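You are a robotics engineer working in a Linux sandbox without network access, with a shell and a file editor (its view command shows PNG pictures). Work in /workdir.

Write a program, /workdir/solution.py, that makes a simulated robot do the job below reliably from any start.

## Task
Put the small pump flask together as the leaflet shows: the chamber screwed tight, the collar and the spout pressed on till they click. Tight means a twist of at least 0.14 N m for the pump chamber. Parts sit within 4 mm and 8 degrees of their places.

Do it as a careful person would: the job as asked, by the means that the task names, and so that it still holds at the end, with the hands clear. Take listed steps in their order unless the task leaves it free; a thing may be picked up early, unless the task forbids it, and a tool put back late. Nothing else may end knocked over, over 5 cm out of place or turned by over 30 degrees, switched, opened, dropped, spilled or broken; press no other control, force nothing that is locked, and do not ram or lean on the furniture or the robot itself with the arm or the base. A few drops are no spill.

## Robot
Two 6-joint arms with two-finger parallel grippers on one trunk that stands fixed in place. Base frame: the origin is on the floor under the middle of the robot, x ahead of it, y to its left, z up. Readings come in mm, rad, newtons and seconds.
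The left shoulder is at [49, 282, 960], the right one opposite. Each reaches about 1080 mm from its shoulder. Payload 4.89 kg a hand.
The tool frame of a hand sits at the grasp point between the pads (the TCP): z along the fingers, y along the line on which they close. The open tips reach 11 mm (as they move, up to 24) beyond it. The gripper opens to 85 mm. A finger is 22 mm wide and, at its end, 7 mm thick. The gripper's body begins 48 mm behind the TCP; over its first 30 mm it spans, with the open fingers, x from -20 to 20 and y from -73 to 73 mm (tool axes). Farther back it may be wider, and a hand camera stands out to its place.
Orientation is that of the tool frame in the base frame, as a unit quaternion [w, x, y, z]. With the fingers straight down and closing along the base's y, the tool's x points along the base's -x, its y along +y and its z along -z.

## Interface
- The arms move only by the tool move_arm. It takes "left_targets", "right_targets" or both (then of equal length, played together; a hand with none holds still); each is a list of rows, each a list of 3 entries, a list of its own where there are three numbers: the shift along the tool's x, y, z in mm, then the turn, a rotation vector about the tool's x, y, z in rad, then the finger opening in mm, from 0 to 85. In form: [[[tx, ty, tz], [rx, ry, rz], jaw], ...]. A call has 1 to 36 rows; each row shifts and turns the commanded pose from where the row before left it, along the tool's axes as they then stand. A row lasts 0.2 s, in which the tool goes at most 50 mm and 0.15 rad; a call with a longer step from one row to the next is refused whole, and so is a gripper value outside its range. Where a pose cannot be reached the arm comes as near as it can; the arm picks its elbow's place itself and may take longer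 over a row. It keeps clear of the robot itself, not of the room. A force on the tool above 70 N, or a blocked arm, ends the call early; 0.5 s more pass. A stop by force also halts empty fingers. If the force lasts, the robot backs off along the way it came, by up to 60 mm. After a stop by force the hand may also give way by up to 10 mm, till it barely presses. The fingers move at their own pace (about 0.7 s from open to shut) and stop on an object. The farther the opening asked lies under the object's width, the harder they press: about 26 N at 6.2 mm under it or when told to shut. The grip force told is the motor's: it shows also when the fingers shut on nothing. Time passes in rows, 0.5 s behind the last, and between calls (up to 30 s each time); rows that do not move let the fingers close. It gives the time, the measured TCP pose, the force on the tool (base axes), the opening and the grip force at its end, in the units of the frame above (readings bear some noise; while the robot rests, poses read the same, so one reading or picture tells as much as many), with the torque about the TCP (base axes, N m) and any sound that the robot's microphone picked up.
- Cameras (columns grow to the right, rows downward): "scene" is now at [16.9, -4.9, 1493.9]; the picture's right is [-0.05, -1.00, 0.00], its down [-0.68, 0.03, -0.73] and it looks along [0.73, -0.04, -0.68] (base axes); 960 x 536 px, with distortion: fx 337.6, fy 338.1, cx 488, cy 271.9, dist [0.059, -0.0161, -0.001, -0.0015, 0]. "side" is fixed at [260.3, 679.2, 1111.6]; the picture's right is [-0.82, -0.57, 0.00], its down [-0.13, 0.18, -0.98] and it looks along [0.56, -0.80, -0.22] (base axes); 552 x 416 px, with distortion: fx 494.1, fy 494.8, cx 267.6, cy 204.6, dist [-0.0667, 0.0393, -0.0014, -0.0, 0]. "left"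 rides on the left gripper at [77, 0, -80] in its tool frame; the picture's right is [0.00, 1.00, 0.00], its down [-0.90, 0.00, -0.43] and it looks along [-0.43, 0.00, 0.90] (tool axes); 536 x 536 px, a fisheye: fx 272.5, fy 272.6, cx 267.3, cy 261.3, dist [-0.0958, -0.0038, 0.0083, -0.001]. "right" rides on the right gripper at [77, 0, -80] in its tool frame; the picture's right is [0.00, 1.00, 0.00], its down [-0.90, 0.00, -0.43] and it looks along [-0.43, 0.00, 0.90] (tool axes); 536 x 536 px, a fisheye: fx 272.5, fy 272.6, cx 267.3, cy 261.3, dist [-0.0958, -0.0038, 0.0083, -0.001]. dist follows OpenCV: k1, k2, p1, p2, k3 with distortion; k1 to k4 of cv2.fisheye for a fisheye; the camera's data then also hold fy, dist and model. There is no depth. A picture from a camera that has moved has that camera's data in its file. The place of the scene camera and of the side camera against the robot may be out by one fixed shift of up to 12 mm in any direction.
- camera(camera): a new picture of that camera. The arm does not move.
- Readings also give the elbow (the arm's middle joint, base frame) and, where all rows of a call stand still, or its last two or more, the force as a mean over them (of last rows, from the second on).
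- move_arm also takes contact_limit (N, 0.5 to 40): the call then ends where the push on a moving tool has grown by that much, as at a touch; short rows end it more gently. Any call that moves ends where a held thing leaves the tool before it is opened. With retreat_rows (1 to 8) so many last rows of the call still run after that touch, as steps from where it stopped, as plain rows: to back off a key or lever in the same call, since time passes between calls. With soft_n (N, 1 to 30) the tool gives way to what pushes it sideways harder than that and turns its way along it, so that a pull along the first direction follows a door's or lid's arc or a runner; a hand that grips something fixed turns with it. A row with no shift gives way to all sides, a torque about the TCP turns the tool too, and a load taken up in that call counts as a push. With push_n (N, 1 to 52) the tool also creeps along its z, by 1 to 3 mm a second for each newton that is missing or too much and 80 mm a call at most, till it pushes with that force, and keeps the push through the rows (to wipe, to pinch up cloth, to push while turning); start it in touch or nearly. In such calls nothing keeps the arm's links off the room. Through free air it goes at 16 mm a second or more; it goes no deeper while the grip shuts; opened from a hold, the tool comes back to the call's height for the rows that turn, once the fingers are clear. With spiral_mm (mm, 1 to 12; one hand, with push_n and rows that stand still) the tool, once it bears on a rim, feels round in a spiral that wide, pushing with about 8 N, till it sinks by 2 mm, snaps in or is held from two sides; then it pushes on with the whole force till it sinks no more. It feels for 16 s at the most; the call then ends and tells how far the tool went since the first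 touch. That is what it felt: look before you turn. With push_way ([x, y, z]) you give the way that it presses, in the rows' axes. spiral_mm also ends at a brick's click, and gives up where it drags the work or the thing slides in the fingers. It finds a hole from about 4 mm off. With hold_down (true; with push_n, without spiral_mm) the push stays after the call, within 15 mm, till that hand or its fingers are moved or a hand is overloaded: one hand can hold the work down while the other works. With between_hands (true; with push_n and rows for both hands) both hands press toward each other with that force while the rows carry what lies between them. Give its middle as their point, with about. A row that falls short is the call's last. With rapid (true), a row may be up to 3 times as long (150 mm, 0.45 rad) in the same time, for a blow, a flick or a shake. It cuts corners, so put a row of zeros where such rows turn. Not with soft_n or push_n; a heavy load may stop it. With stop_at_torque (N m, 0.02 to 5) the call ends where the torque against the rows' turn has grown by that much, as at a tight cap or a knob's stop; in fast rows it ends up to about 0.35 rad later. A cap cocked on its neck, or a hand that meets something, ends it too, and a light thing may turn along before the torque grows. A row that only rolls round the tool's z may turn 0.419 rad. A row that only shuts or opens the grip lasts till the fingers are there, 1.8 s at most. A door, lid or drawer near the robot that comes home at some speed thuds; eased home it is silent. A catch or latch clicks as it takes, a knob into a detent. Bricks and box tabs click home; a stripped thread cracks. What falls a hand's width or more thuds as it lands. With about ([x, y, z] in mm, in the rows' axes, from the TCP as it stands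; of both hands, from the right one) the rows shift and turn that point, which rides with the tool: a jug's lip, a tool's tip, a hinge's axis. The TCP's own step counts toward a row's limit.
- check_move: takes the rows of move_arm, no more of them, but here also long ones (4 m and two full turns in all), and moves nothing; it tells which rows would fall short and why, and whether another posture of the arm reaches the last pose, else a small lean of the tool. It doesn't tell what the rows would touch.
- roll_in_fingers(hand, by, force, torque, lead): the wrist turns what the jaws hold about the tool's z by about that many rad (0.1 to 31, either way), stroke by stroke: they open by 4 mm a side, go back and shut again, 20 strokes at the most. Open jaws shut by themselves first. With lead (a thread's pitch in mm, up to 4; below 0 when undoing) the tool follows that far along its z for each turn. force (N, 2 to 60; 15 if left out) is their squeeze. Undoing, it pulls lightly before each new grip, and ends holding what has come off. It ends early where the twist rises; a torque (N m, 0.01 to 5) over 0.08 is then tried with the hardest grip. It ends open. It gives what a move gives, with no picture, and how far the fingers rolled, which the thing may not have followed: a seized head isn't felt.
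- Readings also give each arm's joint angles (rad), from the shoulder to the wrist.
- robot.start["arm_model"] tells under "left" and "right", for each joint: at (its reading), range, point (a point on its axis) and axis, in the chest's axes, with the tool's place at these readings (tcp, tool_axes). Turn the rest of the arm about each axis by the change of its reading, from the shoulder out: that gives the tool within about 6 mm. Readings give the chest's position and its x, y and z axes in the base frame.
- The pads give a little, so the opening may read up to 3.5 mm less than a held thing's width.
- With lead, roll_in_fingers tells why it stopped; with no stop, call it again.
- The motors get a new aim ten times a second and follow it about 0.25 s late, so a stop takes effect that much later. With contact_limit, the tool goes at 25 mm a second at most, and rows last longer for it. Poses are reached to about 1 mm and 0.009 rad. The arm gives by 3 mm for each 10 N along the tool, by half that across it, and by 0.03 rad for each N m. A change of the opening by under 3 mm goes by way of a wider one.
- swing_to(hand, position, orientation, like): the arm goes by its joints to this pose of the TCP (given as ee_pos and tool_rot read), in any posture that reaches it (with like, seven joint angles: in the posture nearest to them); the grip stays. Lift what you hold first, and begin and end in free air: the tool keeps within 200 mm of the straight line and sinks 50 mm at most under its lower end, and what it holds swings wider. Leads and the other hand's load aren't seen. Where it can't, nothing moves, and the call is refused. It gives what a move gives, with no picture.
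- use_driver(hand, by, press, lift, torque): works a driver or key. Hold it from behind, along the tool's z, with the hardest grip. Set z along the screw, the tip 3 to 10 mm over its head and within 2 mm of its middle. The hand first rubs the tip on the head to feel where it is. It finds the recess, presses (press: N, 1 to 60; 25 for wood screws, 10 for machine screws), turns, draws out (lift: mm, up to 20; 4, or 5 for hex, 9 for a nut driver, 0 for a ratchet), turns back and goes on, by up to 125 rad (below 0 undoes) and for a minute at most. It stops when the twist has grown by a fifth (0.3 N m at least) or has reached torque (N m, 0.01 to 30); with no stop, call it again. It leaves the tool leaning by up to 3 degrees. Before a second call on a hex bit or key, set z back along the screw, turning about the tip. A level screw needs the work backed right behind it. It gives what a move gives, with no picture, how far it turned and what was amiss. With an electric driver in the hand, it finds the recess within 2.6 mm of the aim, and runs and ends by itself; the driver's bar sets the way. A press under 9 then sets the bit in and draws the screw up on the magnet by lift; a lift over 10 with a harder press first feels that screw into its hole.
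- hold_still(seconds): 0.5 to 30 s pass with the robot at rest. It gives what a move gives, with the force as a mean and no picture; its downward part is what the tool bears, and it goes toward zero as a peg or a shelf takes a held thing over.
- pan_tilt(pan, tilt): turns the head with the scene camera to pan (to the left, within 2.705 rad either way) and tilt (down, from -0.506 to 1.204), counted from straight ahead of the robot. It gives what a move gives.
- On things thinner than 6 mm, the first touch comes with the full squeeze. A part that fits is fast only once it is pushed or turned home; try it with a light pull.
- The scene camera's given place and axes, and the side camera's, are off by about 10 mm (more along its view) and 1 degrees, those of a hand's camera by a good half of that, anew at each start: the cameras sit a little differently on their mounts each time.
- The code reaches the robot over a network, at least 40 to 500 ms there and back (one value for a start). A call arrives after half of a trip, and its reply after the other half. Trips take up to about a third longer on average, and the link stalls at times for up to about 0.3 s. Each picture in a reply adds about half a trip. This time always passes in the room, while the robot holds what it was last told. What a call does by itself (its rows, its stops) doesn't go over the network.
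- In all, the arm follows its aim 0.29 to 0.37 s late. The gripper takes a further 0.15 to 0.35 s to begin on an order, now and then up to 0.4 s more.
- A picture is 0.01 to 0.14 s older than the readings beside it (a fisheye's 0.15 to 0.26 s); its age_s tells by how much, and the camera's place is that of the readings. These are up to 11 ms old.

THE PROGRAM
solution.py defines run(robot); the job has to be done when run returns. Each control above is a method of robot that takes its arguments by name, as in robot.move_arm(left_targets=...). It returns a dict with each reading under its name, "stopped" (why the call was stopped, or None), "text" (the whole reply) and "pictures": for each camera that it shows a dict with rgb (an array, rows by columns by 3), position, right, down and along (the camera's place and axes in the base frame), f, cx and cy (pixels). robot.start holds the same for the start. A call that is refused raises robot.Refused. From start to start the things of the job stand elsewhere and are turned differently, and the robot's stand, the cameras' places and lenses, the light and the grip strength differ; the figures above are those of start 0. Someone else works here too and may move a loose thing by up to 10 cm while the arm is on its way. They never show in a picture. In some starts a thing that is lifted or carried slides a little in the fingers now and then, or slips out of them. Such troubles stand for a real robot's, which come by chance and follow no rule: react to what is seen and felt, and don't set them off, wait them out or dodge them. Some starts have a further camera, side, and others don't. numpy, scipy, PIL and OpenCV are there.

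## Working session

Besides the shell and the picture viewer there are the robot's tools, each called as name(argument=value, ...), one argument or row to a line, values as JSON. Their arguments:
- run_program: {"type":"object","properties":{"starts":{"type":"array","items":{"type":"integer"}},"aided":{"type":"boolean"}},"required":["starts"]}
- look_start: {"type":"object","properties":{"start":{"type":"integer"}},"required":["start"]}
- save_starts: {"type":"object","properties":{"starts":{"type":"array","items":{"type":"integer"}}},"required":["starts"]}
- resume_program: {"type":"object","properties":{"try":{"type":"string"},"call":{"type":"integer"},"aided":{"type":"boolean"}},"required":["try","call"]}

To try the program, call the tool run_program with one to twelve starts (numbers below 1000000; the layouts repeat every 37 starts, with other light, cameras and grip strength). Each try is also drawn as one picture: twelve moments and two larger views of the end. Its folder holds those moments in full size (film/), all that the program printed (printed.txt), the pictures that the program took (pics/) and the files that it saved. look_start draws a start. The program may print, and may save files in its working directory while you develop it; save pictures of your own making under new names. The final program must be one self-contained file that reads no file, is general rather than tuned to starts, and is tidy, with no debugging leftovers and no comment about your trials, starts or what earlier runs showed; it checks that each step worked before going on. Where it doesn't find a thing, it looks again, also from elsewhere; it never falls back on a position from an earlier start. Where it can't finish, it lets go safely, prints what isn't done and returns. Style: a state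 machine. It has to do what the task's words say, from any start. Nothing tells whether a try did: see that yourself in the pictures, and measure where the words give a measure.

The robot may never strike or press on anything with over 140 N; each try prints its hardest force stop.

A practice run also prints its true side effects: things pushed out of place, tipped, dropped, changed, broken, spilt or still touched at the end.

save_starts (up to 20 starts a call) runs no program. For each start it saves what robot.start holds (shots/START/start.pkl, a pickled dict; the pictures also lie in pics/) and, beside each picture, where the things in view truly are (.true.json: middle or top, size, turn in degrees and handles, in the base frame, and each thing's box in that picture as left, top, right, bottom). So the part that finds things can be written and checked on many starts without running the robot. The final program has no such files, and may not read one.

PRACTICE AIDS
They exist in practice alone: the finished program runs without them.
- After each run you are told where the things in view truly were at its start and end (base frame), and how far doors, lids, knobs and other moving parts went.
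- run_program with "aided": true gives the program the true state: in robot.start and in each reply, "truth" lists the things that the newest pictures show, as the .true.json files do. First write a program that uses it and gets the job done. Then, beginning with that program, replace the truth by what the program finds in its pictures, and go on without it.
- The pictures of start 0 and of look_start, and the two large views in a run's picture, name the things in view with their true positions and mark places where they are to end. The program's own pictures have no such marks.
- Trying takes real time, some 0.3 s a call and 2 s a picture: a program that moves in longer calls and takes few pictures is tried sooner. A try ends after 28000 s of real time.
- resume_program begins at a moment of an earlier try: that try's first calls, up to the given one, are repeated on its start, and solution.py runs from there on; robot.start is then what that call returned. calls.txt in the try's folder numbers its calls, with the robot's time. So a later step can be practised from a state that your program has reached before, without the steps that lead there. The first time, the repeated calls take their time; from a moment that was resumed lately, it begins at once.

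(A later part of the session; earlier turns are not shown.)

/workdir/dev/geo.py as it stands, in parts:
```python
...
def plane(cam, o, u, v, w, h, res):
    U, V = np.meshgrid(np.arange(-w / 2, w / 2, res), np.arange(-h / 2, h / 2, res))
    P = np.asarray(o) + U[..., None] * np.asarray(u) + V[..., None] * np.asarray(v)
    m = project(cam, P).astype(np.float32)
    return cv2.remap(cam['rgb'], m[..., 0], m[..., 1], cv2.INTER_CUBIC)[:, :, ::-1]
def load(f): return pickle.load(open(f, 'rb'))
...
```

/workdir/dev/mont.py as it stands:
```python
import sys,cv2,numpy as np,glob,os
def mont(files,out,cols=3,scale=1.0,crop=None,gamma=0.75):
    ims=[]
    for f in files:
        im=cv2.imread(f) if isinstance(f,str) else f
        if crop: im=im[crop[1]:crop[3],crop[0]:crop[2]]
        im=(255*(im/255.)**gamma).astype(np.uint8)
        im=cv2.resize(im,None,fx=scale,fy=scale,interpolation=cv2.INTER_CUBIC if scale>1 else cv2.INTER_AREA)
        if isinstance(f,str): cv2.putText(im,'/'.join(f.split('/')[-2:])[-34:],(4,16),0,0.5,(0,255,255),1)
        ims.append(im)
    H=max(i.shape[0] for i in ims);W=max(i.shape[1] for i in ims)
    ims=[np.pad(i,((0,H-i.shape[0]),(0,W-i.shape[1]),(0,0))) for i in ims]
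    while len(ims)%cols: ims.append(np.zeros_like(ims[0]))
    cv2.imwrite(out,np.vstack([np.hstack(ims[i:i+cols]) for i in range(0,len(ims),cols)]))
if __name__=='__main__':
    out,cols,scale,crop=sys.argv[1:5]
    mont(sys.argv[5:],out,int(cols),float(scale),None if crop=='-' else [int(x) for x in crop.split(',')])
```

```bash
cd /workdir; cat $(ls -d runs/* | tail -1)/printed.txt | cut -c1-900
```

```text
5 dt 1.8 [ 800.  100. 1000.] err [ 1.3 -0.2 -0.1] rot err [0.16 0.23 0.08] None ["left joints allow a turn about the tool's z of"] 
[ 1.6 -0.2 -0.6] clock: 3.4
left_ee_pos: [801.6, 99.8, 999.4]
left_tool_rot: [0.168, 0.22, 0.96, -0.04]
left_ft_force: [-0.1, -1.0, -0.4]
left_mean force: [0.04, 0.03, -0.02]
left_torque: [0.0, 0.01, 0.02]
left_gripper_width: 84.9
left_grip_force: 0.0
left_joint angles: [0.216, 0.611, 0.0, 1.257, 2.206, 1.491, -0.22]
left_elbow: [294.6, 358.9, 1308.4]
right_ee_pos: [550.7, -263.6, 1076.5]
right_tool_rot: [0.0, 0.0, 1.0, 0.0]
right_ft_force: [0.3, -0.2, 0.1]
right_mean force: [-0.04, 0.12, 0.0]
right_torque: [-0.01, 0.01, -0.02]
right_gripper_width: 85.3
right_grip_force: 0.1
right_joint angles: [0.045, 0.026, 0.0, 1.714, 1.74, 1.571, 0.045]
right_elbow: [70.7, -412.4, 1384.4]
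chest position: [0.1, 0.1, 959.7]
chest axes: [[1.0, 0.0, 0.0], [0.0, 1.0, 0.0], [0.0, 0.0, 1.0]]
head pan, tilt: [-0.047, 0.747]
[ 1.6 -0.2 -0.6]
1 dt 1.2 [ 800.  100. 1000.] err [ 1.6 -0.1 -0.6] rot err [-0.1   0.17  0.16] None ['left_mean force', 'right_mean force', "left joints allow a turn about the tool's z of"] 
1 dt 1.0 [ 800.  100. 1000.] err [ 1.6 -0.2 -0.6] rot err [-0.1   0.17  0.16] None ['left_mean force', 'right_mean force', "left joints allow a turn about the tool's z of"] 
1 dt 1.0 [ 800.5  100.  1000. ] err [ 1.1 -0.1 -0.6] rot err [-0.1   0.17  0.16] None ["left joints allow a turn about the tool's z of"] 
1 dt 1.0 [ 801.  100. 1000.] err [ 0.6 -0.1 -0.6] rot err [-0.1   0.17  0.16] None ["left joints allow a turn about the tool's z of"] 
1 dt 1.0 [ 801.5  100.  1000. ] err [ 0.1 -0.1 -0.6] rot err [-0.1   0.17  0.16] None ["left joints allow a turn about the tool's z of"] 
1 dt 1.0 [ 801.  100. 1000.] err [ 0.5 -0.3 -1.5] rot err [-0.1   0.17  0.16] None ["left joints allow a turn about the tool's z of"] 
1 dt 0.9 [ 800.5  100.  1000. ] err [ 0.4  0.  -0.9] rot err [-0.1   0.17  0.16] None ["left joints allow a turn about the tool's z of"] 
1 dt 1.0 [ 800.  100. 1000.] err [ 0.  -0.1 -1. ] rot err [-0.1   0.17  0.16] None ["left joints allow a turn about the tool's z of"] 
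1 dt 1.0 [ 800.   100.5 1000. ] err [-0.1 -0.5 -0.9] rot err [-0.1   0.17  0.16] None ["left joints allow a turn about the tool's z of"] 
1 dt 1.0 [ 800.  101. 1000.] err [ 0.  -0.1 -1.1] rot err [-0.1   0.17  0.16] None ["left joints allow a turn about the tool's z of"] 
1 dt 1.0 [ 800.  100. 1000.] err [ 0.   0.8 -1. ] rot err [-0.1   0.17  0.16] None ["left joints allow a turn about the tool's z of"] 
1 dt 1.0 [800. 100. 998.] err [ 0.1  0.8 -0.1] rot err [-0.1   0.17  0.16] None ["left joints allow a turn about the tool's z of"] 
1 dt 0.9 [800. 100. 993.] err [0.1 1.  0.1] rot err [-0.1   0.17  0.16] None ["left joints allow a turn about the tool's z of"] 
1 dt 1.0 [800. 100. 983.] err [-0.2  0.9  0.8] rot err [-0.13  0.06  0.16] None ["left joints allow a turn about the tool's z of"] 
1 dt 1.0 [800. 100. 963.] err [-1.2  1.1  0.3] rot err [-0.1   0.17  0.16] None ["left joints allow a turn about the tool's z of"] 
1 dt 1.0 [800. 100. 983.] err [-0.5  1.  -0.4] rot err [-0.1   0.17  0.16] None ["left joints allow a turn about the tool's z of"] 
1 dt 1.0 [800. 100. 963.] err [-0.9 -0.4  0.5] rot err [-0.1   0.17  0.16] None ["left joints allow a turn about the tool's z of"] 
1 dt 1.0 [800. 100. 983.] err [-1.1  0.9 -0.6] rot err [-0.13  0.06  0.16] None ["left joints allow a turn about the tool's z of"] 
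1 dt 1.0 [803. 100. 983.] err [-1.4  0.5 -1. ] rot err [0.01 0.15 0.18] None ["left joints allow a turn about the tool's z of"] 
1 dt 1.0 [803. 103. 983.] err [-0.9  0.4 -0.8] rot err [-0.13  0.06  0.16] None ["left joints allow a turn about the tool's z of"] 
1 dt 1.0 [800. 103. 983.] err [ 0.1 -0.6 -0.4] rot err [-0.13  0.06  0.16] None ["left joints allow a turn about the tool's z of"] 
1 dt 1.1 [800. 100. 983.] err [-1.1 -0.5 -0.5] rot err [0.01 0.15 0.18] None ["left joints allow a turn about the tool's z of"] 
5 dt 1.9 [ 700.  200. 1000.] err [ 0.8  0.6 -0.7] rot err [-0.11 -0.11 -0.23] None ["left joints allow a turn about the tool's z of"] 
5 dt 1.8 [ 800.  100. 1000.] err [ 1.  -0.2 -0.1] rot err [ 0.32  0.31 -0.01] None ["left joints allow a turn about the tool's z of"] 
5 dt 1.7 [ 700.  200. 1000.] err [1.5 1.4 0.7] rot err [-0.34 -0.11 -0.34] None ["left joints allow a turn about the tool's z of"] 
5 dt 1.8 [ 800.  100. 1000.] err [-0.3 -1.2  0.6] rot err [ 0.29  0.2  -0.01] None ["left joints allow a turn about the tool's z of"] 
5 dt 1.8 [ 700.  200. 1000.] err [ 0.6 -1.5 -1.9] rot err [-0.11 -0.23  0.11] None ["left joints allow a turn about the tool's z of"] 
5 dt 1.8 [ 800.  100. 1000.] err [-0.3  0.5  1.2] rot err [ 0.16  0.11 -0.03] None ["left joints allow a turn about the tool's z of"] 
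5 dt 1.8 [ 700.  200. 1000.] err [0.4 0.3 0.6] rot err [-0.11 -0.11  0.  ] None ["left joints allow a turn about the tool's z of"] 
5 dt 1.8 [ 800.  100. 1000.] err [-0.9 -0.9 -0.9] rot err [ 0.    0.26 -0.29] None ["left joints allow a turn about the tool's z of"] 
1 dt 1.6 [800. 100. 980.] err [0.  0.1 0.4] rot err [-0.05  0.14 -0.2 ] None ["left joints allow a turn about the tool's z of"] 
10 dt 2.7 [ 800.  100. 1000.] err [ 0.2  0.2 -0.4] rot err [-0.05  0.14 -0.2 ] None ["left joints allow a turn about the tool's z of"] 
10 dt 2.8 [800. 100. 980.] err [ 0.2  0.1 -0.2] rot err [-0.05  0.14 -0.2 ] None ["left joints allow a turn about the tool's z of"] 
3 dt 1.4 [ 850.   10. 1040.] err [-1.2  0.5 -0.3] rot err [ 0.01  0.38 -0.18] None ["left joints allow a turn about the tool's z of"] 
2 dt 1.2 [ 900.   10. 1040.] err [-0.9 -0.8 -0.5] rot err [-0.11  0.27 -0.33] None ["left joints allow a turn about the tool's z of"] 
1 dt 1.0 [ 930.   10. 1040.] err [-4.4 -0.2  0. ] rot err [-0.23 -0.17 -0.21] None ['left hand out of reach, approached as far as the arm can', "left joints allow a turn about the tool's z of"] 
1 dt 1.0 [ 960.   10. 1040.] err [-32.6   0.9  -1.3] rot err [-0.05 -0.46 -0.29] None ['left hand out of reach, approached as far as the arm can', "left joints allow a turn about the tool's z of"] 
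{'stopped': None, 'text': 'left hand would fall short: row 1 (row 1: joint 3 at its end (1 is at the shoulder); short by 40.0 mm and 0.0 rad; no clear posture reaches the last pose from here; it does with the tool turned by [-0.227, -0.471, 0.0] rad about the base axes)', 'left hand would fall short': 'row 1 (row 1: joint 3 at its end (1 is at the shoulder); short by 40.0 mm and 0.0 rad; no clear posture reaches the last pose from here; it does with the tool turned by [-0.227, -0.471, 0.0] rad about the base axes)', 'truth': [{'name': 'small pump flask', 'centre': [844.0, -4.0, 817.0], 'size': [149.0, 112.0, 154.0], 'yaw': -101.0, 'tilt': 0, 'foot_top_z': [740.0, 894.0]}, {'name': 'neck gasket', 'centre': [710.0, 123.0, 747.0], 'size': [48.0, 48.0, 14.0], 'yaw': -116.0, 'tilt': 0, 'foot_top_z': [740.0, 754.0]}, {'name': 'short siphon', 'centre': [855.0, 241.0, 827.0], 'size': [42.0, 42.0
{'stopped': None, 'text': 'left hand would fall short: row 1 (row 1: joint 3 at its end (1 is at the shoulder); short by 199.0 mm and 0.0 rad; no clear posture reaches the last pose from here)', 'left hand would fall short': 'row 1 (row 1: joint 3 at its end (1 is at the shoulder); short by 199.0 mm and 0.0 rad; no clear posture reaches the last pose from here)', 'truth': [{'name': 'small pump flask', 'centre': [844.0, -4.0, 817.0], 'size': [149.0, 112.0, 154.0], 'yaw': -101.0, 'tilt': 0, 'foot_top_z': [740.0, 894.0]}, {'name': 'neck gasket', 'centre': [710.0, 123.0, 747.0], 'size': [48.0, 48.0, 14.0], 'yaw': -116.0, 'tilt': 0, 'foot_top_z': [740.0, 754.0]}, {'name': 'short siphon', 'centre': [855.0, 241.0, 827.0], 'size': [42.0, 42.0, 146.0], 'yaw': -97.0, 'tilt': 0, 'foot_top_z': [754.0, 900.0]}, {'name': 'air valve', 'centre': [774.0, 205.0, 756.0], 'size': [14.0, 14.0, 19.0], 'yaw':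 
```

```bash
cd /workdir; cat > /tmp/a.py <<'E'
import sys; sys.path.insert(0,'dev')
from geo import *
from mont import mont
R='runs/003_start0/'
def top(n,x,y,z,w=80):
    c=load(R+n+'.pkl'); res=w/480
    im=plane(c,[x,y,z],[0,-1,0],[-1,0,0],w,w,res)[:480,:480].copy()
    im=(255*(im/255.)**0.7).astype(np.uint8)
    for k in range(-6,7):
        p=int(240+k*10/res)
        for j in range(-6,7):
            cv2.drawMarker(im,(p,int(240+j*10/res)),(0,255,0),0,5)
    cv2.putText(im,f'{n} z={z}',(4,16),0,0.5,(0,255,255),1)
    return im
L=[top('flask1',847.5,14.2,894,130),top('flask2',847.5,14.2,894,130),top('flask1',847.5,14.2,884,130),top('flask2',847.5,14.2,884,130),
top('gasket0',710,123,754),top('siphon0',855,241,900),top('siphon0',855,241,886),top('chamber0',866,147,789),
top('collar1',906,-231,762),top('bellows0',796,-146,780),top('plunger1',719,-222,764),top('spout2',716,-47,762)]
mont(L,'v/a.png',4,1,gamma=1)
E
python3 /tmp/a.py
```

```text
(no output)
```

View /workdir/v/a.png

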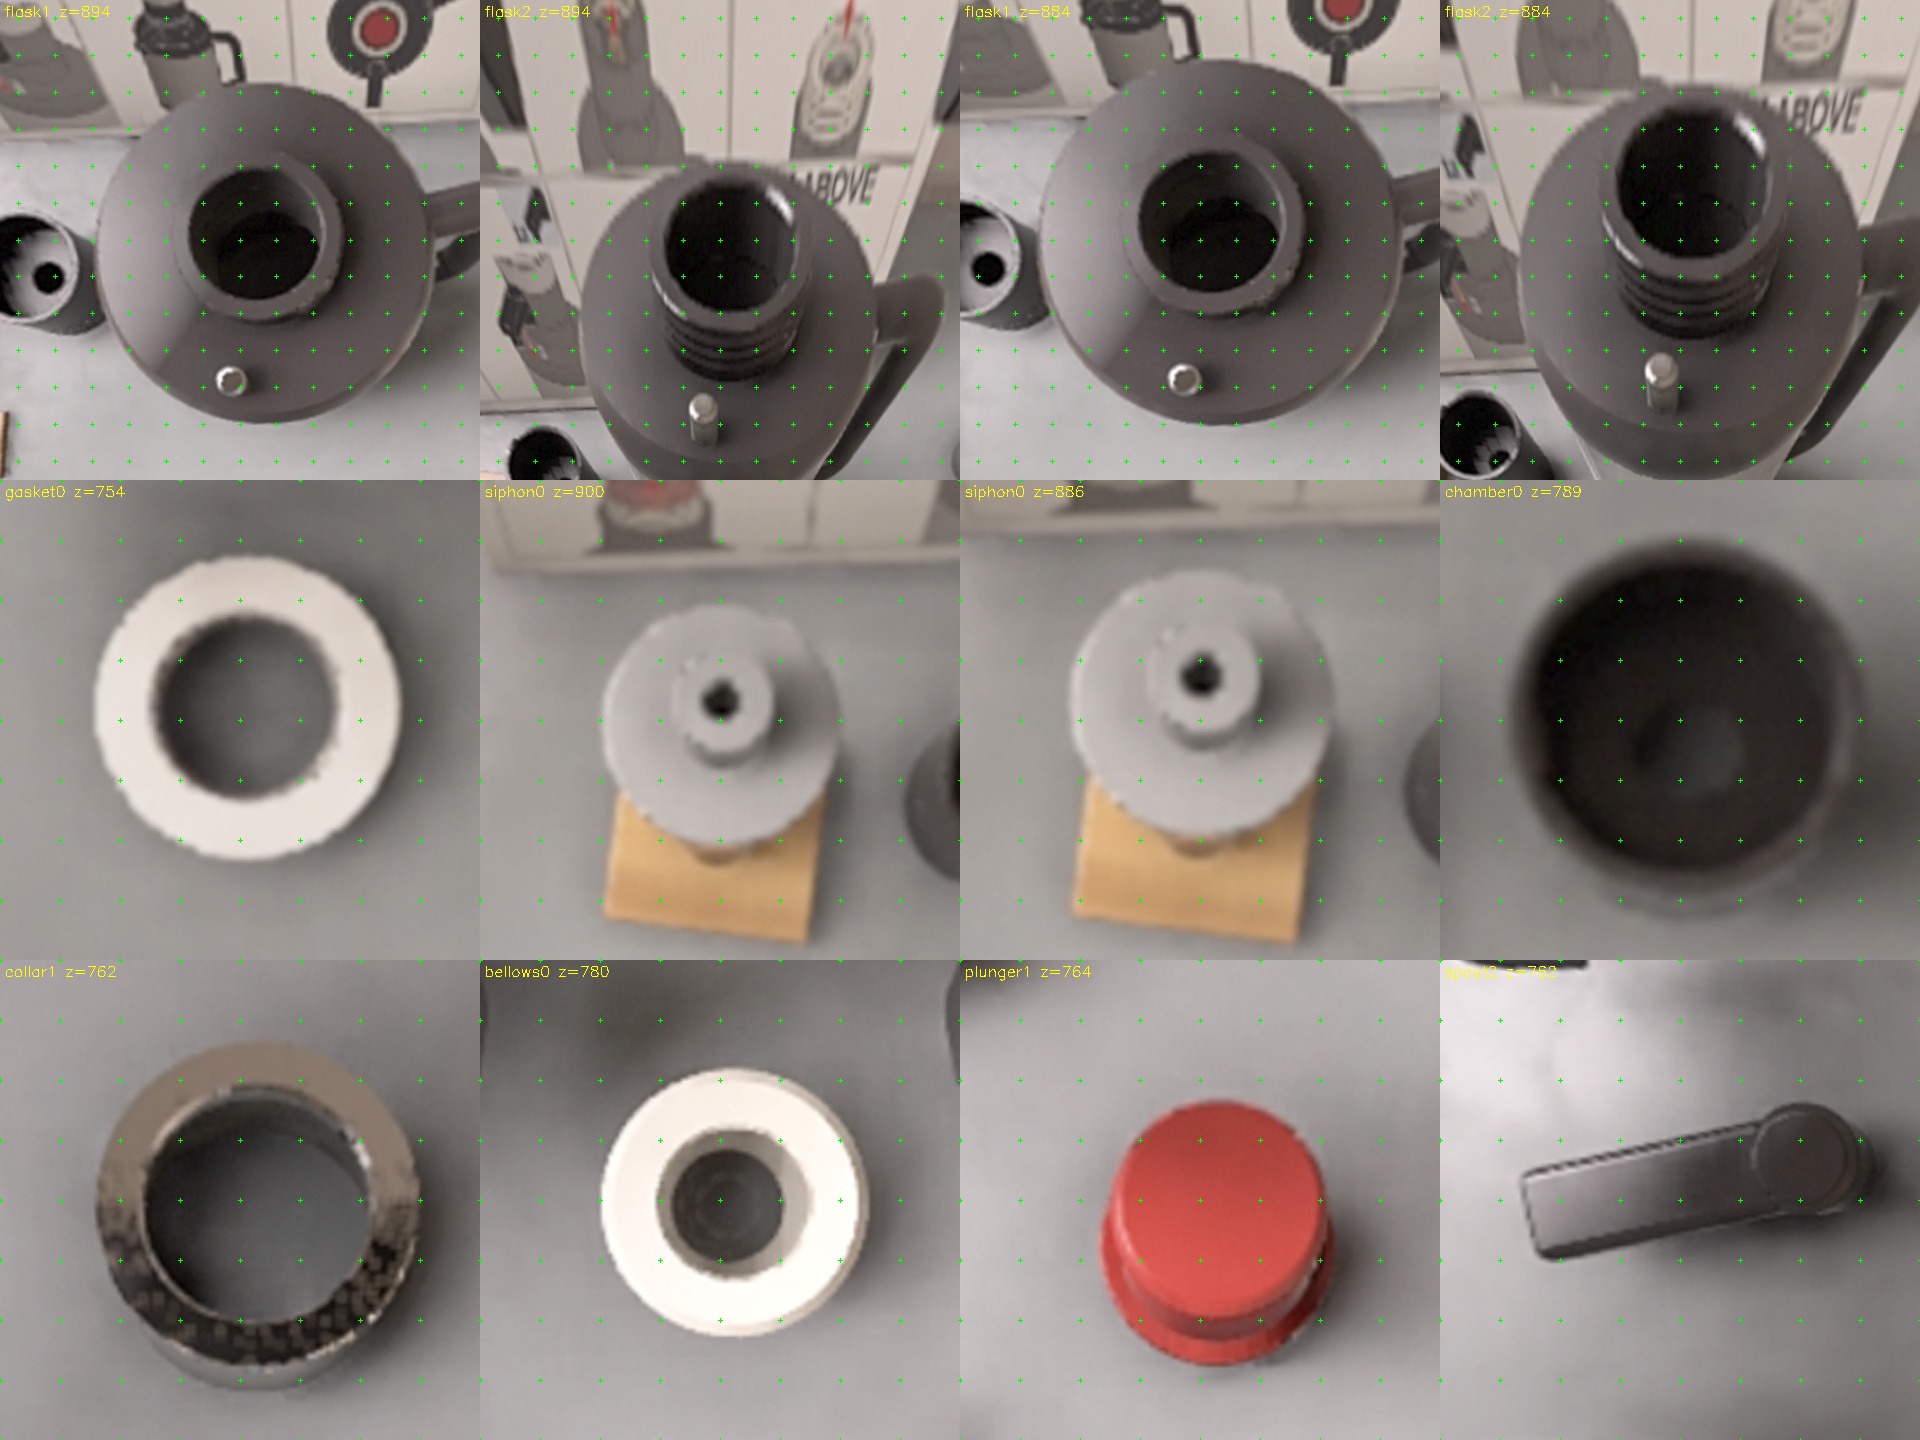

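```bash
cd /workdir; cat > dev/base2.py <<'E'
import math, json, pickle
import numpy as np, cv2
from scipy.spatial.transform import Rotation as Rot
np.set_printoptions(precision=2, suppress=True, linewidth=200)
DOWN = Rot.from_quat([0, 1, 0, 0])
UP = np.array([0, 0, 1.])
BASE = {'left': np.array([60, 420.]), 'right': np.array([60, -420.])}
def rot_of(q): return Rot.from_quat([q[1], q[2], q[3], q[0]])
def ori(yaw=0, pitch=0, roll=0):
    return Rot.from_euler('z', yaw, degrees=True) * Rot.from_euler('y', -pitch, degrees=True) * Rot.from_euler('x', roll, degrees=True) * DOWN
def tip(w): return 11 + 0.93 * (math.sqrt(57.15 ** 2 - (w / 2 - 4.9) ** 2) - 43)
def azim(h, p): return math.degrees(math.atan2(p[1] - BASE[h][1], p[0] - BASE[h][0]))

class Bot:
    def __init__(s, robot):
        s.robot = robot; s.r = dict(robot.start); s.n = 0
        s.truth = {}
        s.take(robot.start)
        s.jaw = {h: min(85, s.r[h + '_gripper_width']) for h in BASE}
        s.cp = {h: s.pos(h) for h in BASE}; s.cR = {h: s.rot(h) for h in BASE}
    def take(s, r):
        s.r.update(r); s.last = r
        for x in r.get('truth') or []: s.truth[x['name'].split()[-1]] = x
        return r
    def pos(s, h): return np.array(s.r[h + '_ee_pos'], float)
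    def rot(s, h): return rot_of(s.r[h + '_tool_rot'])
    def sync(s, h): s.cp[h], s.cR[h] = s.pos(h), s.rot(h)
    def path(s, h, poses, what='', **kw):
        while poses:
            rows = []; p0, R0 = s.cp[h], s.cR[h]
            for p, R in poses[:36]:
                rows.append([R0.inv().apply(p - p0).tolist(), (R0.inv() * R).as_rotvec().tolist(), float(s.jaw[h])]); p0, R0 = p, R
            poses = poses[36:]
            r = s.take(s.robot.move_arm(**{h + '_targets': rows}, **kw))
            s.cp[h], s.cR[h] = p0, R0
            s.log(h, what)
            if r['stopped'] or any('reach' in k for k in r) or 'push_n' in kw or 'soft_n' in kw:
                s.sync(h); break
        return r
    def go(s, h, p, R=None, jaw=None, step=40, rest=0, turn=0.14, **kw):
        if jaw is not None: s.jaw[h] = jaw
        p = np.array(p, float); p0, R0 = s.cp[h], s.cR[h]; R = R0 if R is None else R
        w = (R0.inv() * R).as_rotvec()
        n = max(1, math.ceil(np.linalg.norm(p - p0) / step), math.ceil(np.linalg.norm(w) / turn))
        return s.path(h, [(p0 + (p - p0) * k / n, R0 * Rot.from_rotvec(w * k / n)) for k in range(1, n + 1)] + [(p, R)] * rest, 'go %s' % p, **kw)
    def by(s, h, d, **kw): return s.go(h, s.cp[h] + d, **kw)
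    def grip(s, h, w): s.jaw[h] = w; return s.path(h, [(s.cp[h], s.cR[h])] * 3, 'grip %s' % w)
    def log(s, h, what=''):
        r = s.r
        extra = {k: v for k, v in s.last.items() if k not in s.robot.start and k not in('truth',) and 'joints allow' not in k and 'mean force' not in k}
        print(f"[{r['clock']:.1f}] {h} {what} -> {r[h+'_ee_pos']} F {s.last.get(h+'_mean force', r[h+'_ft_force'])} T {r[h+'_torque']} w {r[h+'_gripper_width']} g {r[h+'_grip_force']} {s.last.get('stopped') or ''} {extra or ''}")
    def snap(s, cam, name=None):
        r = s.take(s.robot.camera(camera=cam)); p = r['pictures'][cam]
        if name:
            s.n += 1; name = '%02d_%s' % (s.n, name)
            cv2.imwrite(name + '.png', p['rgb'][:, :, ::-1])
            pickle.dump(dict(p, hand=cam, truth=dict(s.truth), readings={k: v for k, v in s.r.items() if k not in ('pictures', 'arm_model')}), open(name + '.pkl', 'wb'))
        return p
    def tell(s, *ns):
        for n in ns:
            t = s.truth[n]; print('   TRUE', n, t['centre'], 'yaw', t['yaw'], 'tilt', t['tilt'], t['foot_top_z'], {k: v for k, v in t.items() if k not in ('name', 'centre', 'yaw', 'tilt', 'foot_top_z', 'size')})
    def axis(s):
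        t = s.truth['flask']; a = math.radians(t['yaw'])
        return np.array([t['centre'][0] - 18.5 * math.cos(a), t['centre'][1] - 18.5 * math.sin(a), 0])

PARTS = {  # hand, width, tip height over the part's foot, height
 'gasket': ('left', 48, 8.5, 14), 'siphon': ('left', 16, 134, 146), 'chamber': ('left', 58, 29, 49), 'valve': ('left', 14, 12, 19),
 'spring': ('right', 24, 23, 35), 'bellows': ('right', 49, 28, 40), 'plunger': ('right', 40, 12, 24), 'collar': ('right', 58, 8, 22)}
def pick(b, n, pitch=20):
    h, w, bite, H = PARTS[n]
    t = b.truth[n]; P = np.array([*t['centre'][:2], t['foot_top_z'][0]])
    R = ori(azim(h, P), pitch)
    tcp = P + UP * (bite + 4) - R.apply([0, 0, tip(w) - 4])
    b.go(h, [*b.cp[h][:2], 1010]); b.go(h, [*tcp[:2], 1010], R, jaw=85)
    b.go(h, tcp + UP * 55, rest=2); b.snap(h, n + '_look')
    P2 = np.array([*b.truth[n]['centre'][:2], P[2]]); tcp += P2 - P
    b.go(h, tcp + UP * 30, jaw=min(85, w + 20)); b.go(h, tcp, step=4, contact_limit=5)
    b.grip(h, 0); b.snap(h, n + '_held'); b.tell(n)
    off = b.rot(h).inv().apply(P2 - b.pos(h))
    b.by(h, UP * 15, step=3); b.by(h, UP * 45, step=10)
    b.go(h, [*b.cp[h][:2], 1000 + bite])
    return h, off
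def place(b, n, h, off, entry, seat, pitch=20, release=True):
    A = b.axis(); R = ori(azim(h, A), pitch)
    at = lambda z: A + UP * z - R.apply(off)
    b.go(h, [*at(0)[:2], b.cp[h][2]], R); b.go(h, at(entry + 15), step=15); b.go(h, at(entry + 4), step=2, rest=2)
    b.snap(h, n + '_over'); b.tell(n, 'flask')
    b.go(h, at(entry - 4), step=1, contact_limit=4)
    if not b.last['stopped'] and entry - seat > 30: b.go(h, at(seat + 22), step=5, contact_limit=4)
    if not b.last['stopped']: b.go(h, at(seat - 3), step=1, contact_limit=4)
    print('   foot at', b.pos(h) + b.rot(h).apply(off))
    b.snap(h, n + '_in'); b.tell(n, 'flask')
    if release:
        b.grip(h, min(85, PARTS[n][1] + 8)); b.by(h, UP * 45, step=8, rest=1); b.snap(h, n + '_done'); b.tell(n, 'flask')
E
cat dev/base2.py > solution.py; cat >> solution.py <<'E'
def run(robot):
    b = Bot(robot)
    b.go('right', [550, -350, 1050])
    h, off = pick(b, 'gasket'); place(b, 'gasket', h, off, 894, 884)
    h, off = pick(b, 'siphon'); place(b, 'siphon', h, off, 898, 770)
    h, off = pick(b, 'chamber'); place(b, 'chamber', h, off, 918, 880, release=False)
E
```

```text
(no output)
```

run_program(
  starts=[0],
  aided=true,
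)

```text
start 0: the program ran to its end; ended at 106 s after 63 calls; force stops 0; side effects: pf chamber is still touched; picture: runs/006_start0/film.png
truly, at the start (base frame, mm): small pump flask middle [844.0, -4.0, 817.0], turned -101.0 degrees; neck gasket middle [710.0, 123.0, 747.0], turned -116.0 degrees; short siphon middle [855.0, 241.0, 827.0], turned -97.0 degrees; air valve middle [774.0, 205.0, 756.0], turned -95.0 degrees; pump spring middle [679.0, -138.0, 757.0], turned -105.0 degrees; pump bellows middle [796.0, -146.0, 760.0], turned -105.0 degrees; red plunger middle [719.0, -222.0, 752.0], turned -112.0 degrees; pump chamber middle [866.0, 147.0, 764.0], turned -83.0 degrees; top collar middle [906.0, -231.0, 751.0], turned -118.0 degrees; flask spout middle [716.0, -47.0, 751.0], turned -168.0 degrees; wooden valve holder middle [774.0, 205.0, 748.0], turned -95.0 degrees; wooden siphon holder middle [855.0, 241.0, 770.0], turned -97.0 degrees; new seal middle [780.0, 440.0, 744.0], turned 180.0 degrees; black thumb nut middle [745.0, 530.0, 747.0], turned 180.0 degrees; brass ring nut middle [920.0, 380.0, 746.0], turned 180.0 degrees; flask leaflet middle [1026.0, 114.0, 883.0], turned -87.0 degrees
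truly, at the end (base frame, mm): small pump flask middle [844.0, -4.0, 817.0], turned -101.0 degrees; neck gasket middle [848.0, 14.0, 891.0], turned -119.0 degrees; short siphon middle [848.0, 14.0, 843.0], turned -107.0 degrees; air valve middle [774.0, 205.0, 756.0], turned -95.0 degrees; pump spring middle [679.0, -138.0, 757.0], turned -105.0 degrees; pump bellows middle [796.0, -146.0, 760.0], turned -105.0 degrees; red plunger middle [719.0, -222.0, 752.0], turned -112.0 degrees; pump chamber middle [848.0, 14.0, 915.0], turned -91.0 degrees; top collar middle [906.0, -231.0, 751.0], turned -118.0 degrees; flask spout middle [716.0, -47.0, 751.0], turned -168.0 degrees; flask leaflet middle [1026.0, 114.0, 883.0], turned -87.0 degrees; wooden valve holder middle [774.0, 205.0, 748.0], turned -95.0 degrees; wooden siphon holder middle [855.0, 241.0, 770.0], turned -97.0 degrees; brass ring nut middle [920.0, 380.0, 746.0], turned 180.0 degrees
41.3   18.1 1010. ] -> [840.7, 18.3, 1010.9] F [-0.1, 0.0, -0.9] T [0.03, 0.0, -0.02] w 23.9 g 0.0  
[77.1] left go [ 861.08  148.67 1010.  ] -> [858.7, 148.2, 1009.8] F [-0.5, -0.5, 0.3] T [0.04, 0.02, 0.0] w 85.3 g 0.0  
[79.3] left go [861.08 148.67 842.29] -> [860.4, 147.9, 844.0] F [0.52, 0.13, -0.39] T [0.02, 0.02, -0.01] w 84.7 g 0.0  
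[81.1] left go [861.08 148.67 817.29] -> [861.1, 148.5, 818.5] F [0.0, -0.1, -0.3] T [0.02, 0.01, 0.0] w 78.1 g 0.1  
[83.5] left go [861.08 148.67 787.29] -> [860.6, 148.2, 789.2] F [0.4, 0.0, 0.1] T [0.0, -0.02, 0.0] w 78.1 g 0.1  
[86.0] left grip 0 -> [860.6, 148.2, 789.3] F [0.04, -0.08, -0.05] T [-0.01, -0.02, -0.03] w 58.2 g 25.5  
   TRUE chamber [866.0, 146.0, 765.0] yaw -83.0 tilt 0 [740.0, 789.0] {}
[88.0] left go [861.08 148.67 802.29] -> [860.7, 149.2, 802.9] F [0.6, 0.3, -0.2] T [0.0, 0.05, 0.03] w 58.2 g 25.8  
[89.8] left go [861.08 148.67 847.29] -> [860.5, 149.5, 848.1] F [0.2, 0.9, 0.1] T [0.0, -0.04, -0.01] w 58.2 g 25.3  
[91.6] left go [ 861.08  148.67 1029.  ] -> [860.2, 149.6, 1029.8] F [0.0, 0.1, -1.3] T [-0.02, 0.0, 0.0] w 58.2 g 26.5  
[93.3] left go [ 842.46   16.24 1029.  ] -> [842.1, 16.0, 1030.5] F [-0.7, -0.4, -0.5] T [-0.01, -0.03, -0.02] w 58.2 g 25.8  
[94.9] left go [842.46  16.24 982.31] -> [842.5, 17.2, 984.3] F [0.6, -0.9, -0.4] T [-0.01, -0.03, 0.03] w 58.2 g 25.6  
[97.3] left go [842.46  16.24 971.31] -> [841.7, 17.2, 973.1] F [0.17, -0.18, -0.28] T [-0.01, -0.01, 0.0] w 58.2 g 26.2  
   TRUE chamber [847.0, 15.0, 949.0] yaw -91.0 tilt 0 [924.0, 973.0] {}
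   TRUE flask [844.0, -4.0, 817.0] yaw -101.0 tilt 0 [740.0, 894.0] {}
[99.9] left go [842.46  16.24 963.31] -> [841.9, 17.3, 964.7] F [-0.7, -0.1, -0.1] T [-0.01, 0.01, 0.02] w 58.2 g 26.0  
[101.2] left go [842.46  16.24 951.31] -> [842.1, 16.3, 953.2] F [0.4, -0.1, -0.5] T [-0.01, -0.04, 0.02] w 58.2 g 25.5  
[105.5] left go [842.46  16.24 926.31] -> [842.5, 16.4, 939.4] F [0.3, -0.1, 0.2] T [0.03, 0.05, -0.02] w 58.2 g 26.0 stopped in row 18 (left hand): the force on the tool changed by as much as was asked; the commanded pose now lies on the row's line, as far along as the tool got {'stopped in row 18 (left hand)': "the force on the tool changed by as much as was asked; the commanded pose now lies on the row's line, as far along as the tool got"}
   foot at [847.8   14.35 890.12]
   TRUE chamber [848.0, 14.0, 915.0] yaw -91.0 tilt 0 [890.0, 939.0] {}
   TRUE flask [844.0, -4.0, 817.0] yaw -101.0 tilt 0 [740.0, 894.0] {}
```

```bash
cd /workdir; R=$(ls -d runs/* | tail -1); cat $R/printed.txt | cut -c1-420; python3 dev/mont.py v/a.png 5 1.3 118,180,418,480 $R/[0-9]*.png
```

```text
[1.4] right go [ 550. -350. 1050.] -> [551.0, -350.9, 1051.3] F [-0.1, -0.5, -0.4] T [0.02, 0.0, 0.02] w 85.3 g 0.0  
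[2.6] left go [ 646.6  239.8 1010. ] -> [646.8, 240.1, 1009.4] F [0.4, 0.5, -0.1] T [-0.04, 0.01, 0.01] w 84.9 g 0.0  
[4.4] left go [ 704.68  125.43 1010.  ] -> [703.6, 125.2, 1011.0] F [0.5, 0.0, -0.4] T [0.01, -0.02, 0.03] w 84.9 g 0.0  
[6.6] left go [704.68 125.43 823.57] -> [704.4, 124.7, 821.7] F [0.2, 0.19, -0.6] T [0.0, 0.01, 0.01] w 84.9 g 0.1  
[8.6] left go [704.68 125.43 798.57] -> [704.7, 124.5, 797.0] F [0.4, -0.2, 0.2] T [0.01, 0.0, 0.0] w 68.3 g 0.0  
[10.9] left go [704.68 125.43 768.57] -> [703.9, 126.7, 768.7] F [0.4, 0.1, 0.2] T [-0.02, -0.01, -0.03] w 68.3 g 0.0  
[13.6] left grip 0 -> [703.9, 126.7, 768.7] F [0.01, 0.11, 0.03] T [-0.01, -0.02, 0.0] w 47.8 g 26.0  
   TRUE gasket [711.0, 124.0, 747.0] yaw -116.0 tilt 1 [740.0, 755.0] {}
[15.6] left go [704.68 125.43 783.57] -> [705.1, 125.6, 783.8] F [-0.6, 0.2, -0.3] T [-0.01, 0.0, -0.01] w 47.8 g 25.3  
[17.4] left go [704.68 125.43 828.57] -> [704.4, 125.7, 828.2] F [0.9, 0.3, -0.7] T [0.01, -0.05, 0.0] w 47.8 g 25.6  
[19.2] left go [ 704.68  125.43 1008.5 ] -> [704.8, 124.8, 1011.1] F [-0.3, -0.4, -0.2] T [-0.01, -0.01, -0.03] w 47.8 g 25.5  
[20.9] left go [ 841.64   18.19 1008.5 ] -> [840.6, 20.9, 1008.2] F [-0.4, 0.9, 0.1] T [0.03, 0.02, 0.01] w 47.8 g 26.0  
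[22.7] left go [841.64  18.19 937.7 ] -> [840.4, 19.1, 937.7] F [-0.1, 0.4, 0.4] T [0.01, 0.0, 0.03] w 47.8 g 26.2  
[25.1] left go [841.64  18.19 926.7 ] -> [841.0, 18.1, 927.0] F [-0.27, -0.13, 0.0] T [0.02, 0.0, -0.03] w 47.8 g 25.4  
   TRUE gasket [847.0, 15.0, 906.0] yaw -119.0 tilt 1 [898.0, 913.0] {}
   TRUE flask [844.0, -4.0, 817.0] yaw -101.0 tilt 0 [740.0, 894.0] {}
[27.8] left go [841.64  18.19 918.7 ] -> [841.9, 18.8, 920.9] F [0.1, -0.8, 1.7] T [0.01, -0.02, 0.01] w 47.8 g 25.8  
[29.6] left go [841.64  18.19 909.7 ] -> [841.5, 18.1, 919.1] F [0.5, -0.6, -0.7] T [-0.03, -0.02, 0.01] w 47.8 g 24.9 stopped in row 6 (left hand): the force on the tool changed by as much as was asked; the commanded pose now lies on the row's line, as far along as the tool got {'stopped in row 6 (left hand)': "the force on the tool changed by as much as was asked; the commanded pose now lies on the row's line, as f
   foot at [847.46  14.11 890.41]
   TRUE gasket [848.0, 15.0, 898.0] yaw -119.0 tilt 1 [891.0, 906.0] {}
   TRUE flask [844.0, -4.0, 817.0] yaw -101.0 tilt 0 [740.0, 894.0] {}
[31.6] left grip 56 -> [841.5, 18.1, 919.5] F [0.07, -0.26, -0.29] T [-0.03, 0.02, 0.0] w 56.7 g 0.1  
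[33.8] left go [841.5  18.1 964.1] -> [841.3, 18.3, 964.6] F [-0.1, 0.5, 0.3] T [0.01, -0.03, -0.01] w 56.7 g 0.1  
   TRUE gasket [848.0, 15.0, 891.0] yaw -119.0 tilt 0 [884.0, 898.0] {}
   TRUE flask [844.0, -4.0, 817.0] yaw -101.0 tilt 0 [740.0, 894.0] {}
[35.2] left go [ 841.5   18.1 1010. ] -> [840.3, 17.3, 1010.8] F [0.2, -0.9, -0.7] T [-0.01, 0.01, 0.01] w 56.7 g 0.1  
[37.2] left go [ 848.3   242.51 1010.  ] -> [848.0, 242.1, 1010.8] F [-0.2, -0.4, 1.3] T [-0.02, -0.01, 0.02] w 85.5 g 0.0  
[38.8] left go [848.3  242.51 965.87] -> [847.9, 242.1, 965.8] F [0.05, -0.05, -0.17] T [-0.02, 0.0, 0.02] w 85.5 g 0.0  
[40.8] left go [848.3  242.51 940.87] -> [848.0, 242.1, 940.5] F [0.3, -0.2, -0.2] T [-0.01, -0.02, -0.01] w 35.8 g 0.0  
[43.1] left go [848.3  242.51 910.87] -> [848.0, 242.3, 911.9] F [0.0, -0.3, 0.5] T [-0.01, 0.02, 0.03] w 35.8 g 0.0  
[45.3] left grip 0 -> [847.8, 243.2, 912.7] F [0.0, 0.05, 1.77] T [0.08, -0.04, -0.02] w 16.0 g 25.4  
   TRUE siphon [856.0, 241.0, 827.0] yaw -96.0 tilt 0 [754.0, 900.0] {}
[47.3] left go [848.3  242.51 925.87] -> [848.0, 242.6, 925.3] F [-0.1, 0.0, 0.4] T [0.02, 0.0, 0.02] w 16.0 g 25.6  
[49.1] left go [848.3  242.51 970.87] -> [848.4, 242.7, 970.8] F [0.6, -0.8, -1.2] T [0.0, 0.02, 0.01] w 16.0 g 26.0  
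[50.9] left go [ 848.3   242.51 1134.  ] -> [850.5, 244.5, 1135.0] F [0.1, 0.1, 0.4] T [0.0, -0.04, -0.03] w 16.0 g 25.5  
[53.0] left go [ 841.25   18.12 1134.  ] -> [841.2, 16.9, 1133.4] F [0.3, 0.0, -1.2] T [0.02, -0.01, 0.05] w 16.0 g 25.1  
[54.8] left go [ 841.25   18.12 1071.7 ] -> [841.4, 17.7, 1071.7] F [-0.1, -0.4, -0.5] T [-0.02, 0.02, -0.03] w 16.0 g 26.1  
[57.1] left go [ 841.25   18.12 1060.7 ] -> [841.8, 18.7, 1061.9] F [0.03, 0.1, -0.2] T [0.01, -0.02, 0.01] w 16.0 g 26.2  
   TRUE siphon [849.0, 14.0, 976.0] yaw -111.0 tilt 1 [903.0, 1050.0] {}
   TRUE flask [844.0, -4.0, 817.0] yaw -101.0 tilt 0 [740.0, 894.0] {}
[59.8] left go [ 841.25   18.12 1052.7 ] -> [841.9, 18.7, 1055.1] F [1.2, 0.7, 0.4] T [-0.01, 0.04, -0.01] w 16.0 g 25.8  
[64.8] left go [841.25  18.12 950.7 ] -> [840.9, 18.6, 952.2] F [0.2, 0.4, -0.5] T [0.03, 0.0, -0.02] w 16.0 g 25.9  
[69.3] left go [841.25  18.12 925.7 ] -> [841.3, 18.1, 935.7] F [-0.3, 0.2, -0.3] T [0.03, 0.0, 0.03] w 16.0 g 26.2 stopped in row 19 (left hand): the force on the tool changed by as much as was asked; the commanded pose now lies on the row's line, as far along as the tool got {'stopped in row 19 (left hand)': "the force on the tool changed by as much as was asked; the commanded pose now lies on the row's line, as fa
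   foot at [846.59  13.7  776.97]
   TRUE siphon [848.0, 14.0, 850.0] yaw -111.0 tilt 1 [777.0, 923.0] {}
   TRUE flask [844.0, -4.0, 817.0] yaw -101.0 tilt 0 [740.0, 894.0] {}
[71.5] left grip 24 -> [841.5, 18.2, 936.1] F [-0.22, -0.05, 0.01] T [0.01, -0.03, -0.01] w 23.9 g 0.0  
[73.6] left go [841.3  18.1 980.7] -> [841.6, 18.1, 981.9] F [-1.0, -0.3, -0.4] T [0.0, 0.02, 0.01] w 23.9 g 0.0  
   TRUE siphon [848.0, 14.0, 843.0] yaw -107.0 tilt 0 [770.0, 916.0] {}
   TRUE flask [844.0, -4.0, 817.0] yaw -101.0 tilt 0 [740.0, 894.0] {}
[74.8] left go [ 841.3   18.1 1010. ] -> [840.7, 18.3, 1010.9] F [-0.1, 0.0, -0.9] T [0.03, 0.0, -0.02] w 23.9 g 0.0  
[77.1] left go [ 861.08  148.67 1010.  ] -> [858.7, 148.2, 1009.8] F [-0.5, -0.5, 0.3] T [0.04, 0.02, 0.0] w 85.3 g 0.0  
[79.3] left go [861.08 148.67 842.29] -> [860.4, 147.9, 844.0] F [0.52, 0.13, -0.39] T [0.02, 0.02, -0.01] w 84.7 g 0.0  
[81.1] left go [861.08 148.67 817.29] -> [861.1, 148.5, 818.5] F [0.0, -0.1, -0.3] T [0.02, 0.01, 0.0] w 78.1 g 0.1  
[83.5] left go [861.08 148.67 787.29] -> [860.6, 148.2, 789.2] F [0.4, 0.0, 0.1] T [0.0, -0.02, 0.0] w 78.1 g 0.1  
[86.0] left grip 0 -> [860.6, 148.2, 789.3] F [0.04, -0.08, -0.05] T [-0.01, -0.02, -0.03] w 58.2 g 25.5  
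   TRUE chamber [866.0, 146.0, 765.0] yaw -83.0 tilt 0 [740.0, 789.0] {}
[88.0] left go [861.08 148.67 802.29] -> [860.7, 149.2, 802.9] F [0.6, 0.3, -0.2] T [0.0, 0.05, 0.03] w 58.2 g 25.8  
[89.8] left go [861.08 148.67 847.29] -> [860.5, 149.5, 848.1] F [0.2, 0.9, 0.1] T [0.0, -0.04, -0.01] w 58.2 g 25.3  
[91.6] left go [ 861.08  148.67 1029.  ] -> [860.2, 149.6, 1029.8] F [0.0, 0.1, -1.3] T [-0.02, 0.0, 0.0] w 58.2 g 26.5  
[93.3] left go [ 842.46   16.24 1029.  ] -> [842.1, 16.0, 1030.5] F [-0.7, -0.4, -0.5] T [-0.01, -0.03, -0.02] w 58.2 g 25.8  
[94.9] left go [842.46  16.24 982.31] -> [842.5, 17.2, 984.3] F [0.6, -0.9, -0.4] T [-0.01, -0.03, 0.03] w 58.2 g 25.6  
[97.3] left go [842.46  16.24 971.31] -> [841.7, 17.2, 973.1] F [0.17, -0.18, -0.28] T [-0.01, -0.01, 0.0] w 58.2 g 26.2  
   TRUE chamber [847.0, 15.0, 949.0] yaw -91.0 tilt 0 [924.0, 973.0] {}
   TRUE flask [844.0, -4.0, 817.0] yaw -101.0 tilt 0 [740.0, 894.0] {}
[99.9] left go [842.46  16.24 963.31] -> [841.9, 17.3, 964.7] F [-0.7, -0.1, -0.1] T [-0.01, 0.01, 0.02] w 58.2 g 26.0  
[101.2] left go [842.46  16.24 951.31] -> [842.1, 16.3, 953.2] F [0.4, -0.1, -0.5] T [-0.01, -0.04, 0.02] w 58.2 g 25.5  
[105.5] left go [842.46  16.24 926.31] -> [842.5, 16.4, 939.4] F [0.3, -0.1, 0.2] T [0.03, 0.05, -0.02] w 58.2 g 26.0 stopped in row 18 (left hand): the force on the tool changed by as much as was asked; the commanded pose now lies on the row's line, as far along as the tool got {'stopped in row 18 (left hand)': "the force on the tool changed by as much as was asked; the commanded pose now lies on the row's line, as 
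   foot at [847.8   14.35 890.12]
   TRUE chamber [848.0, 14.0, 915.0] yaw -91.0 tilt 0 [890.0, 939.0] {}
   TRUE flask [844.0, -4.0, 817.0] yaw -101.0 tilt 0 [740.0, 894.0] {}
```

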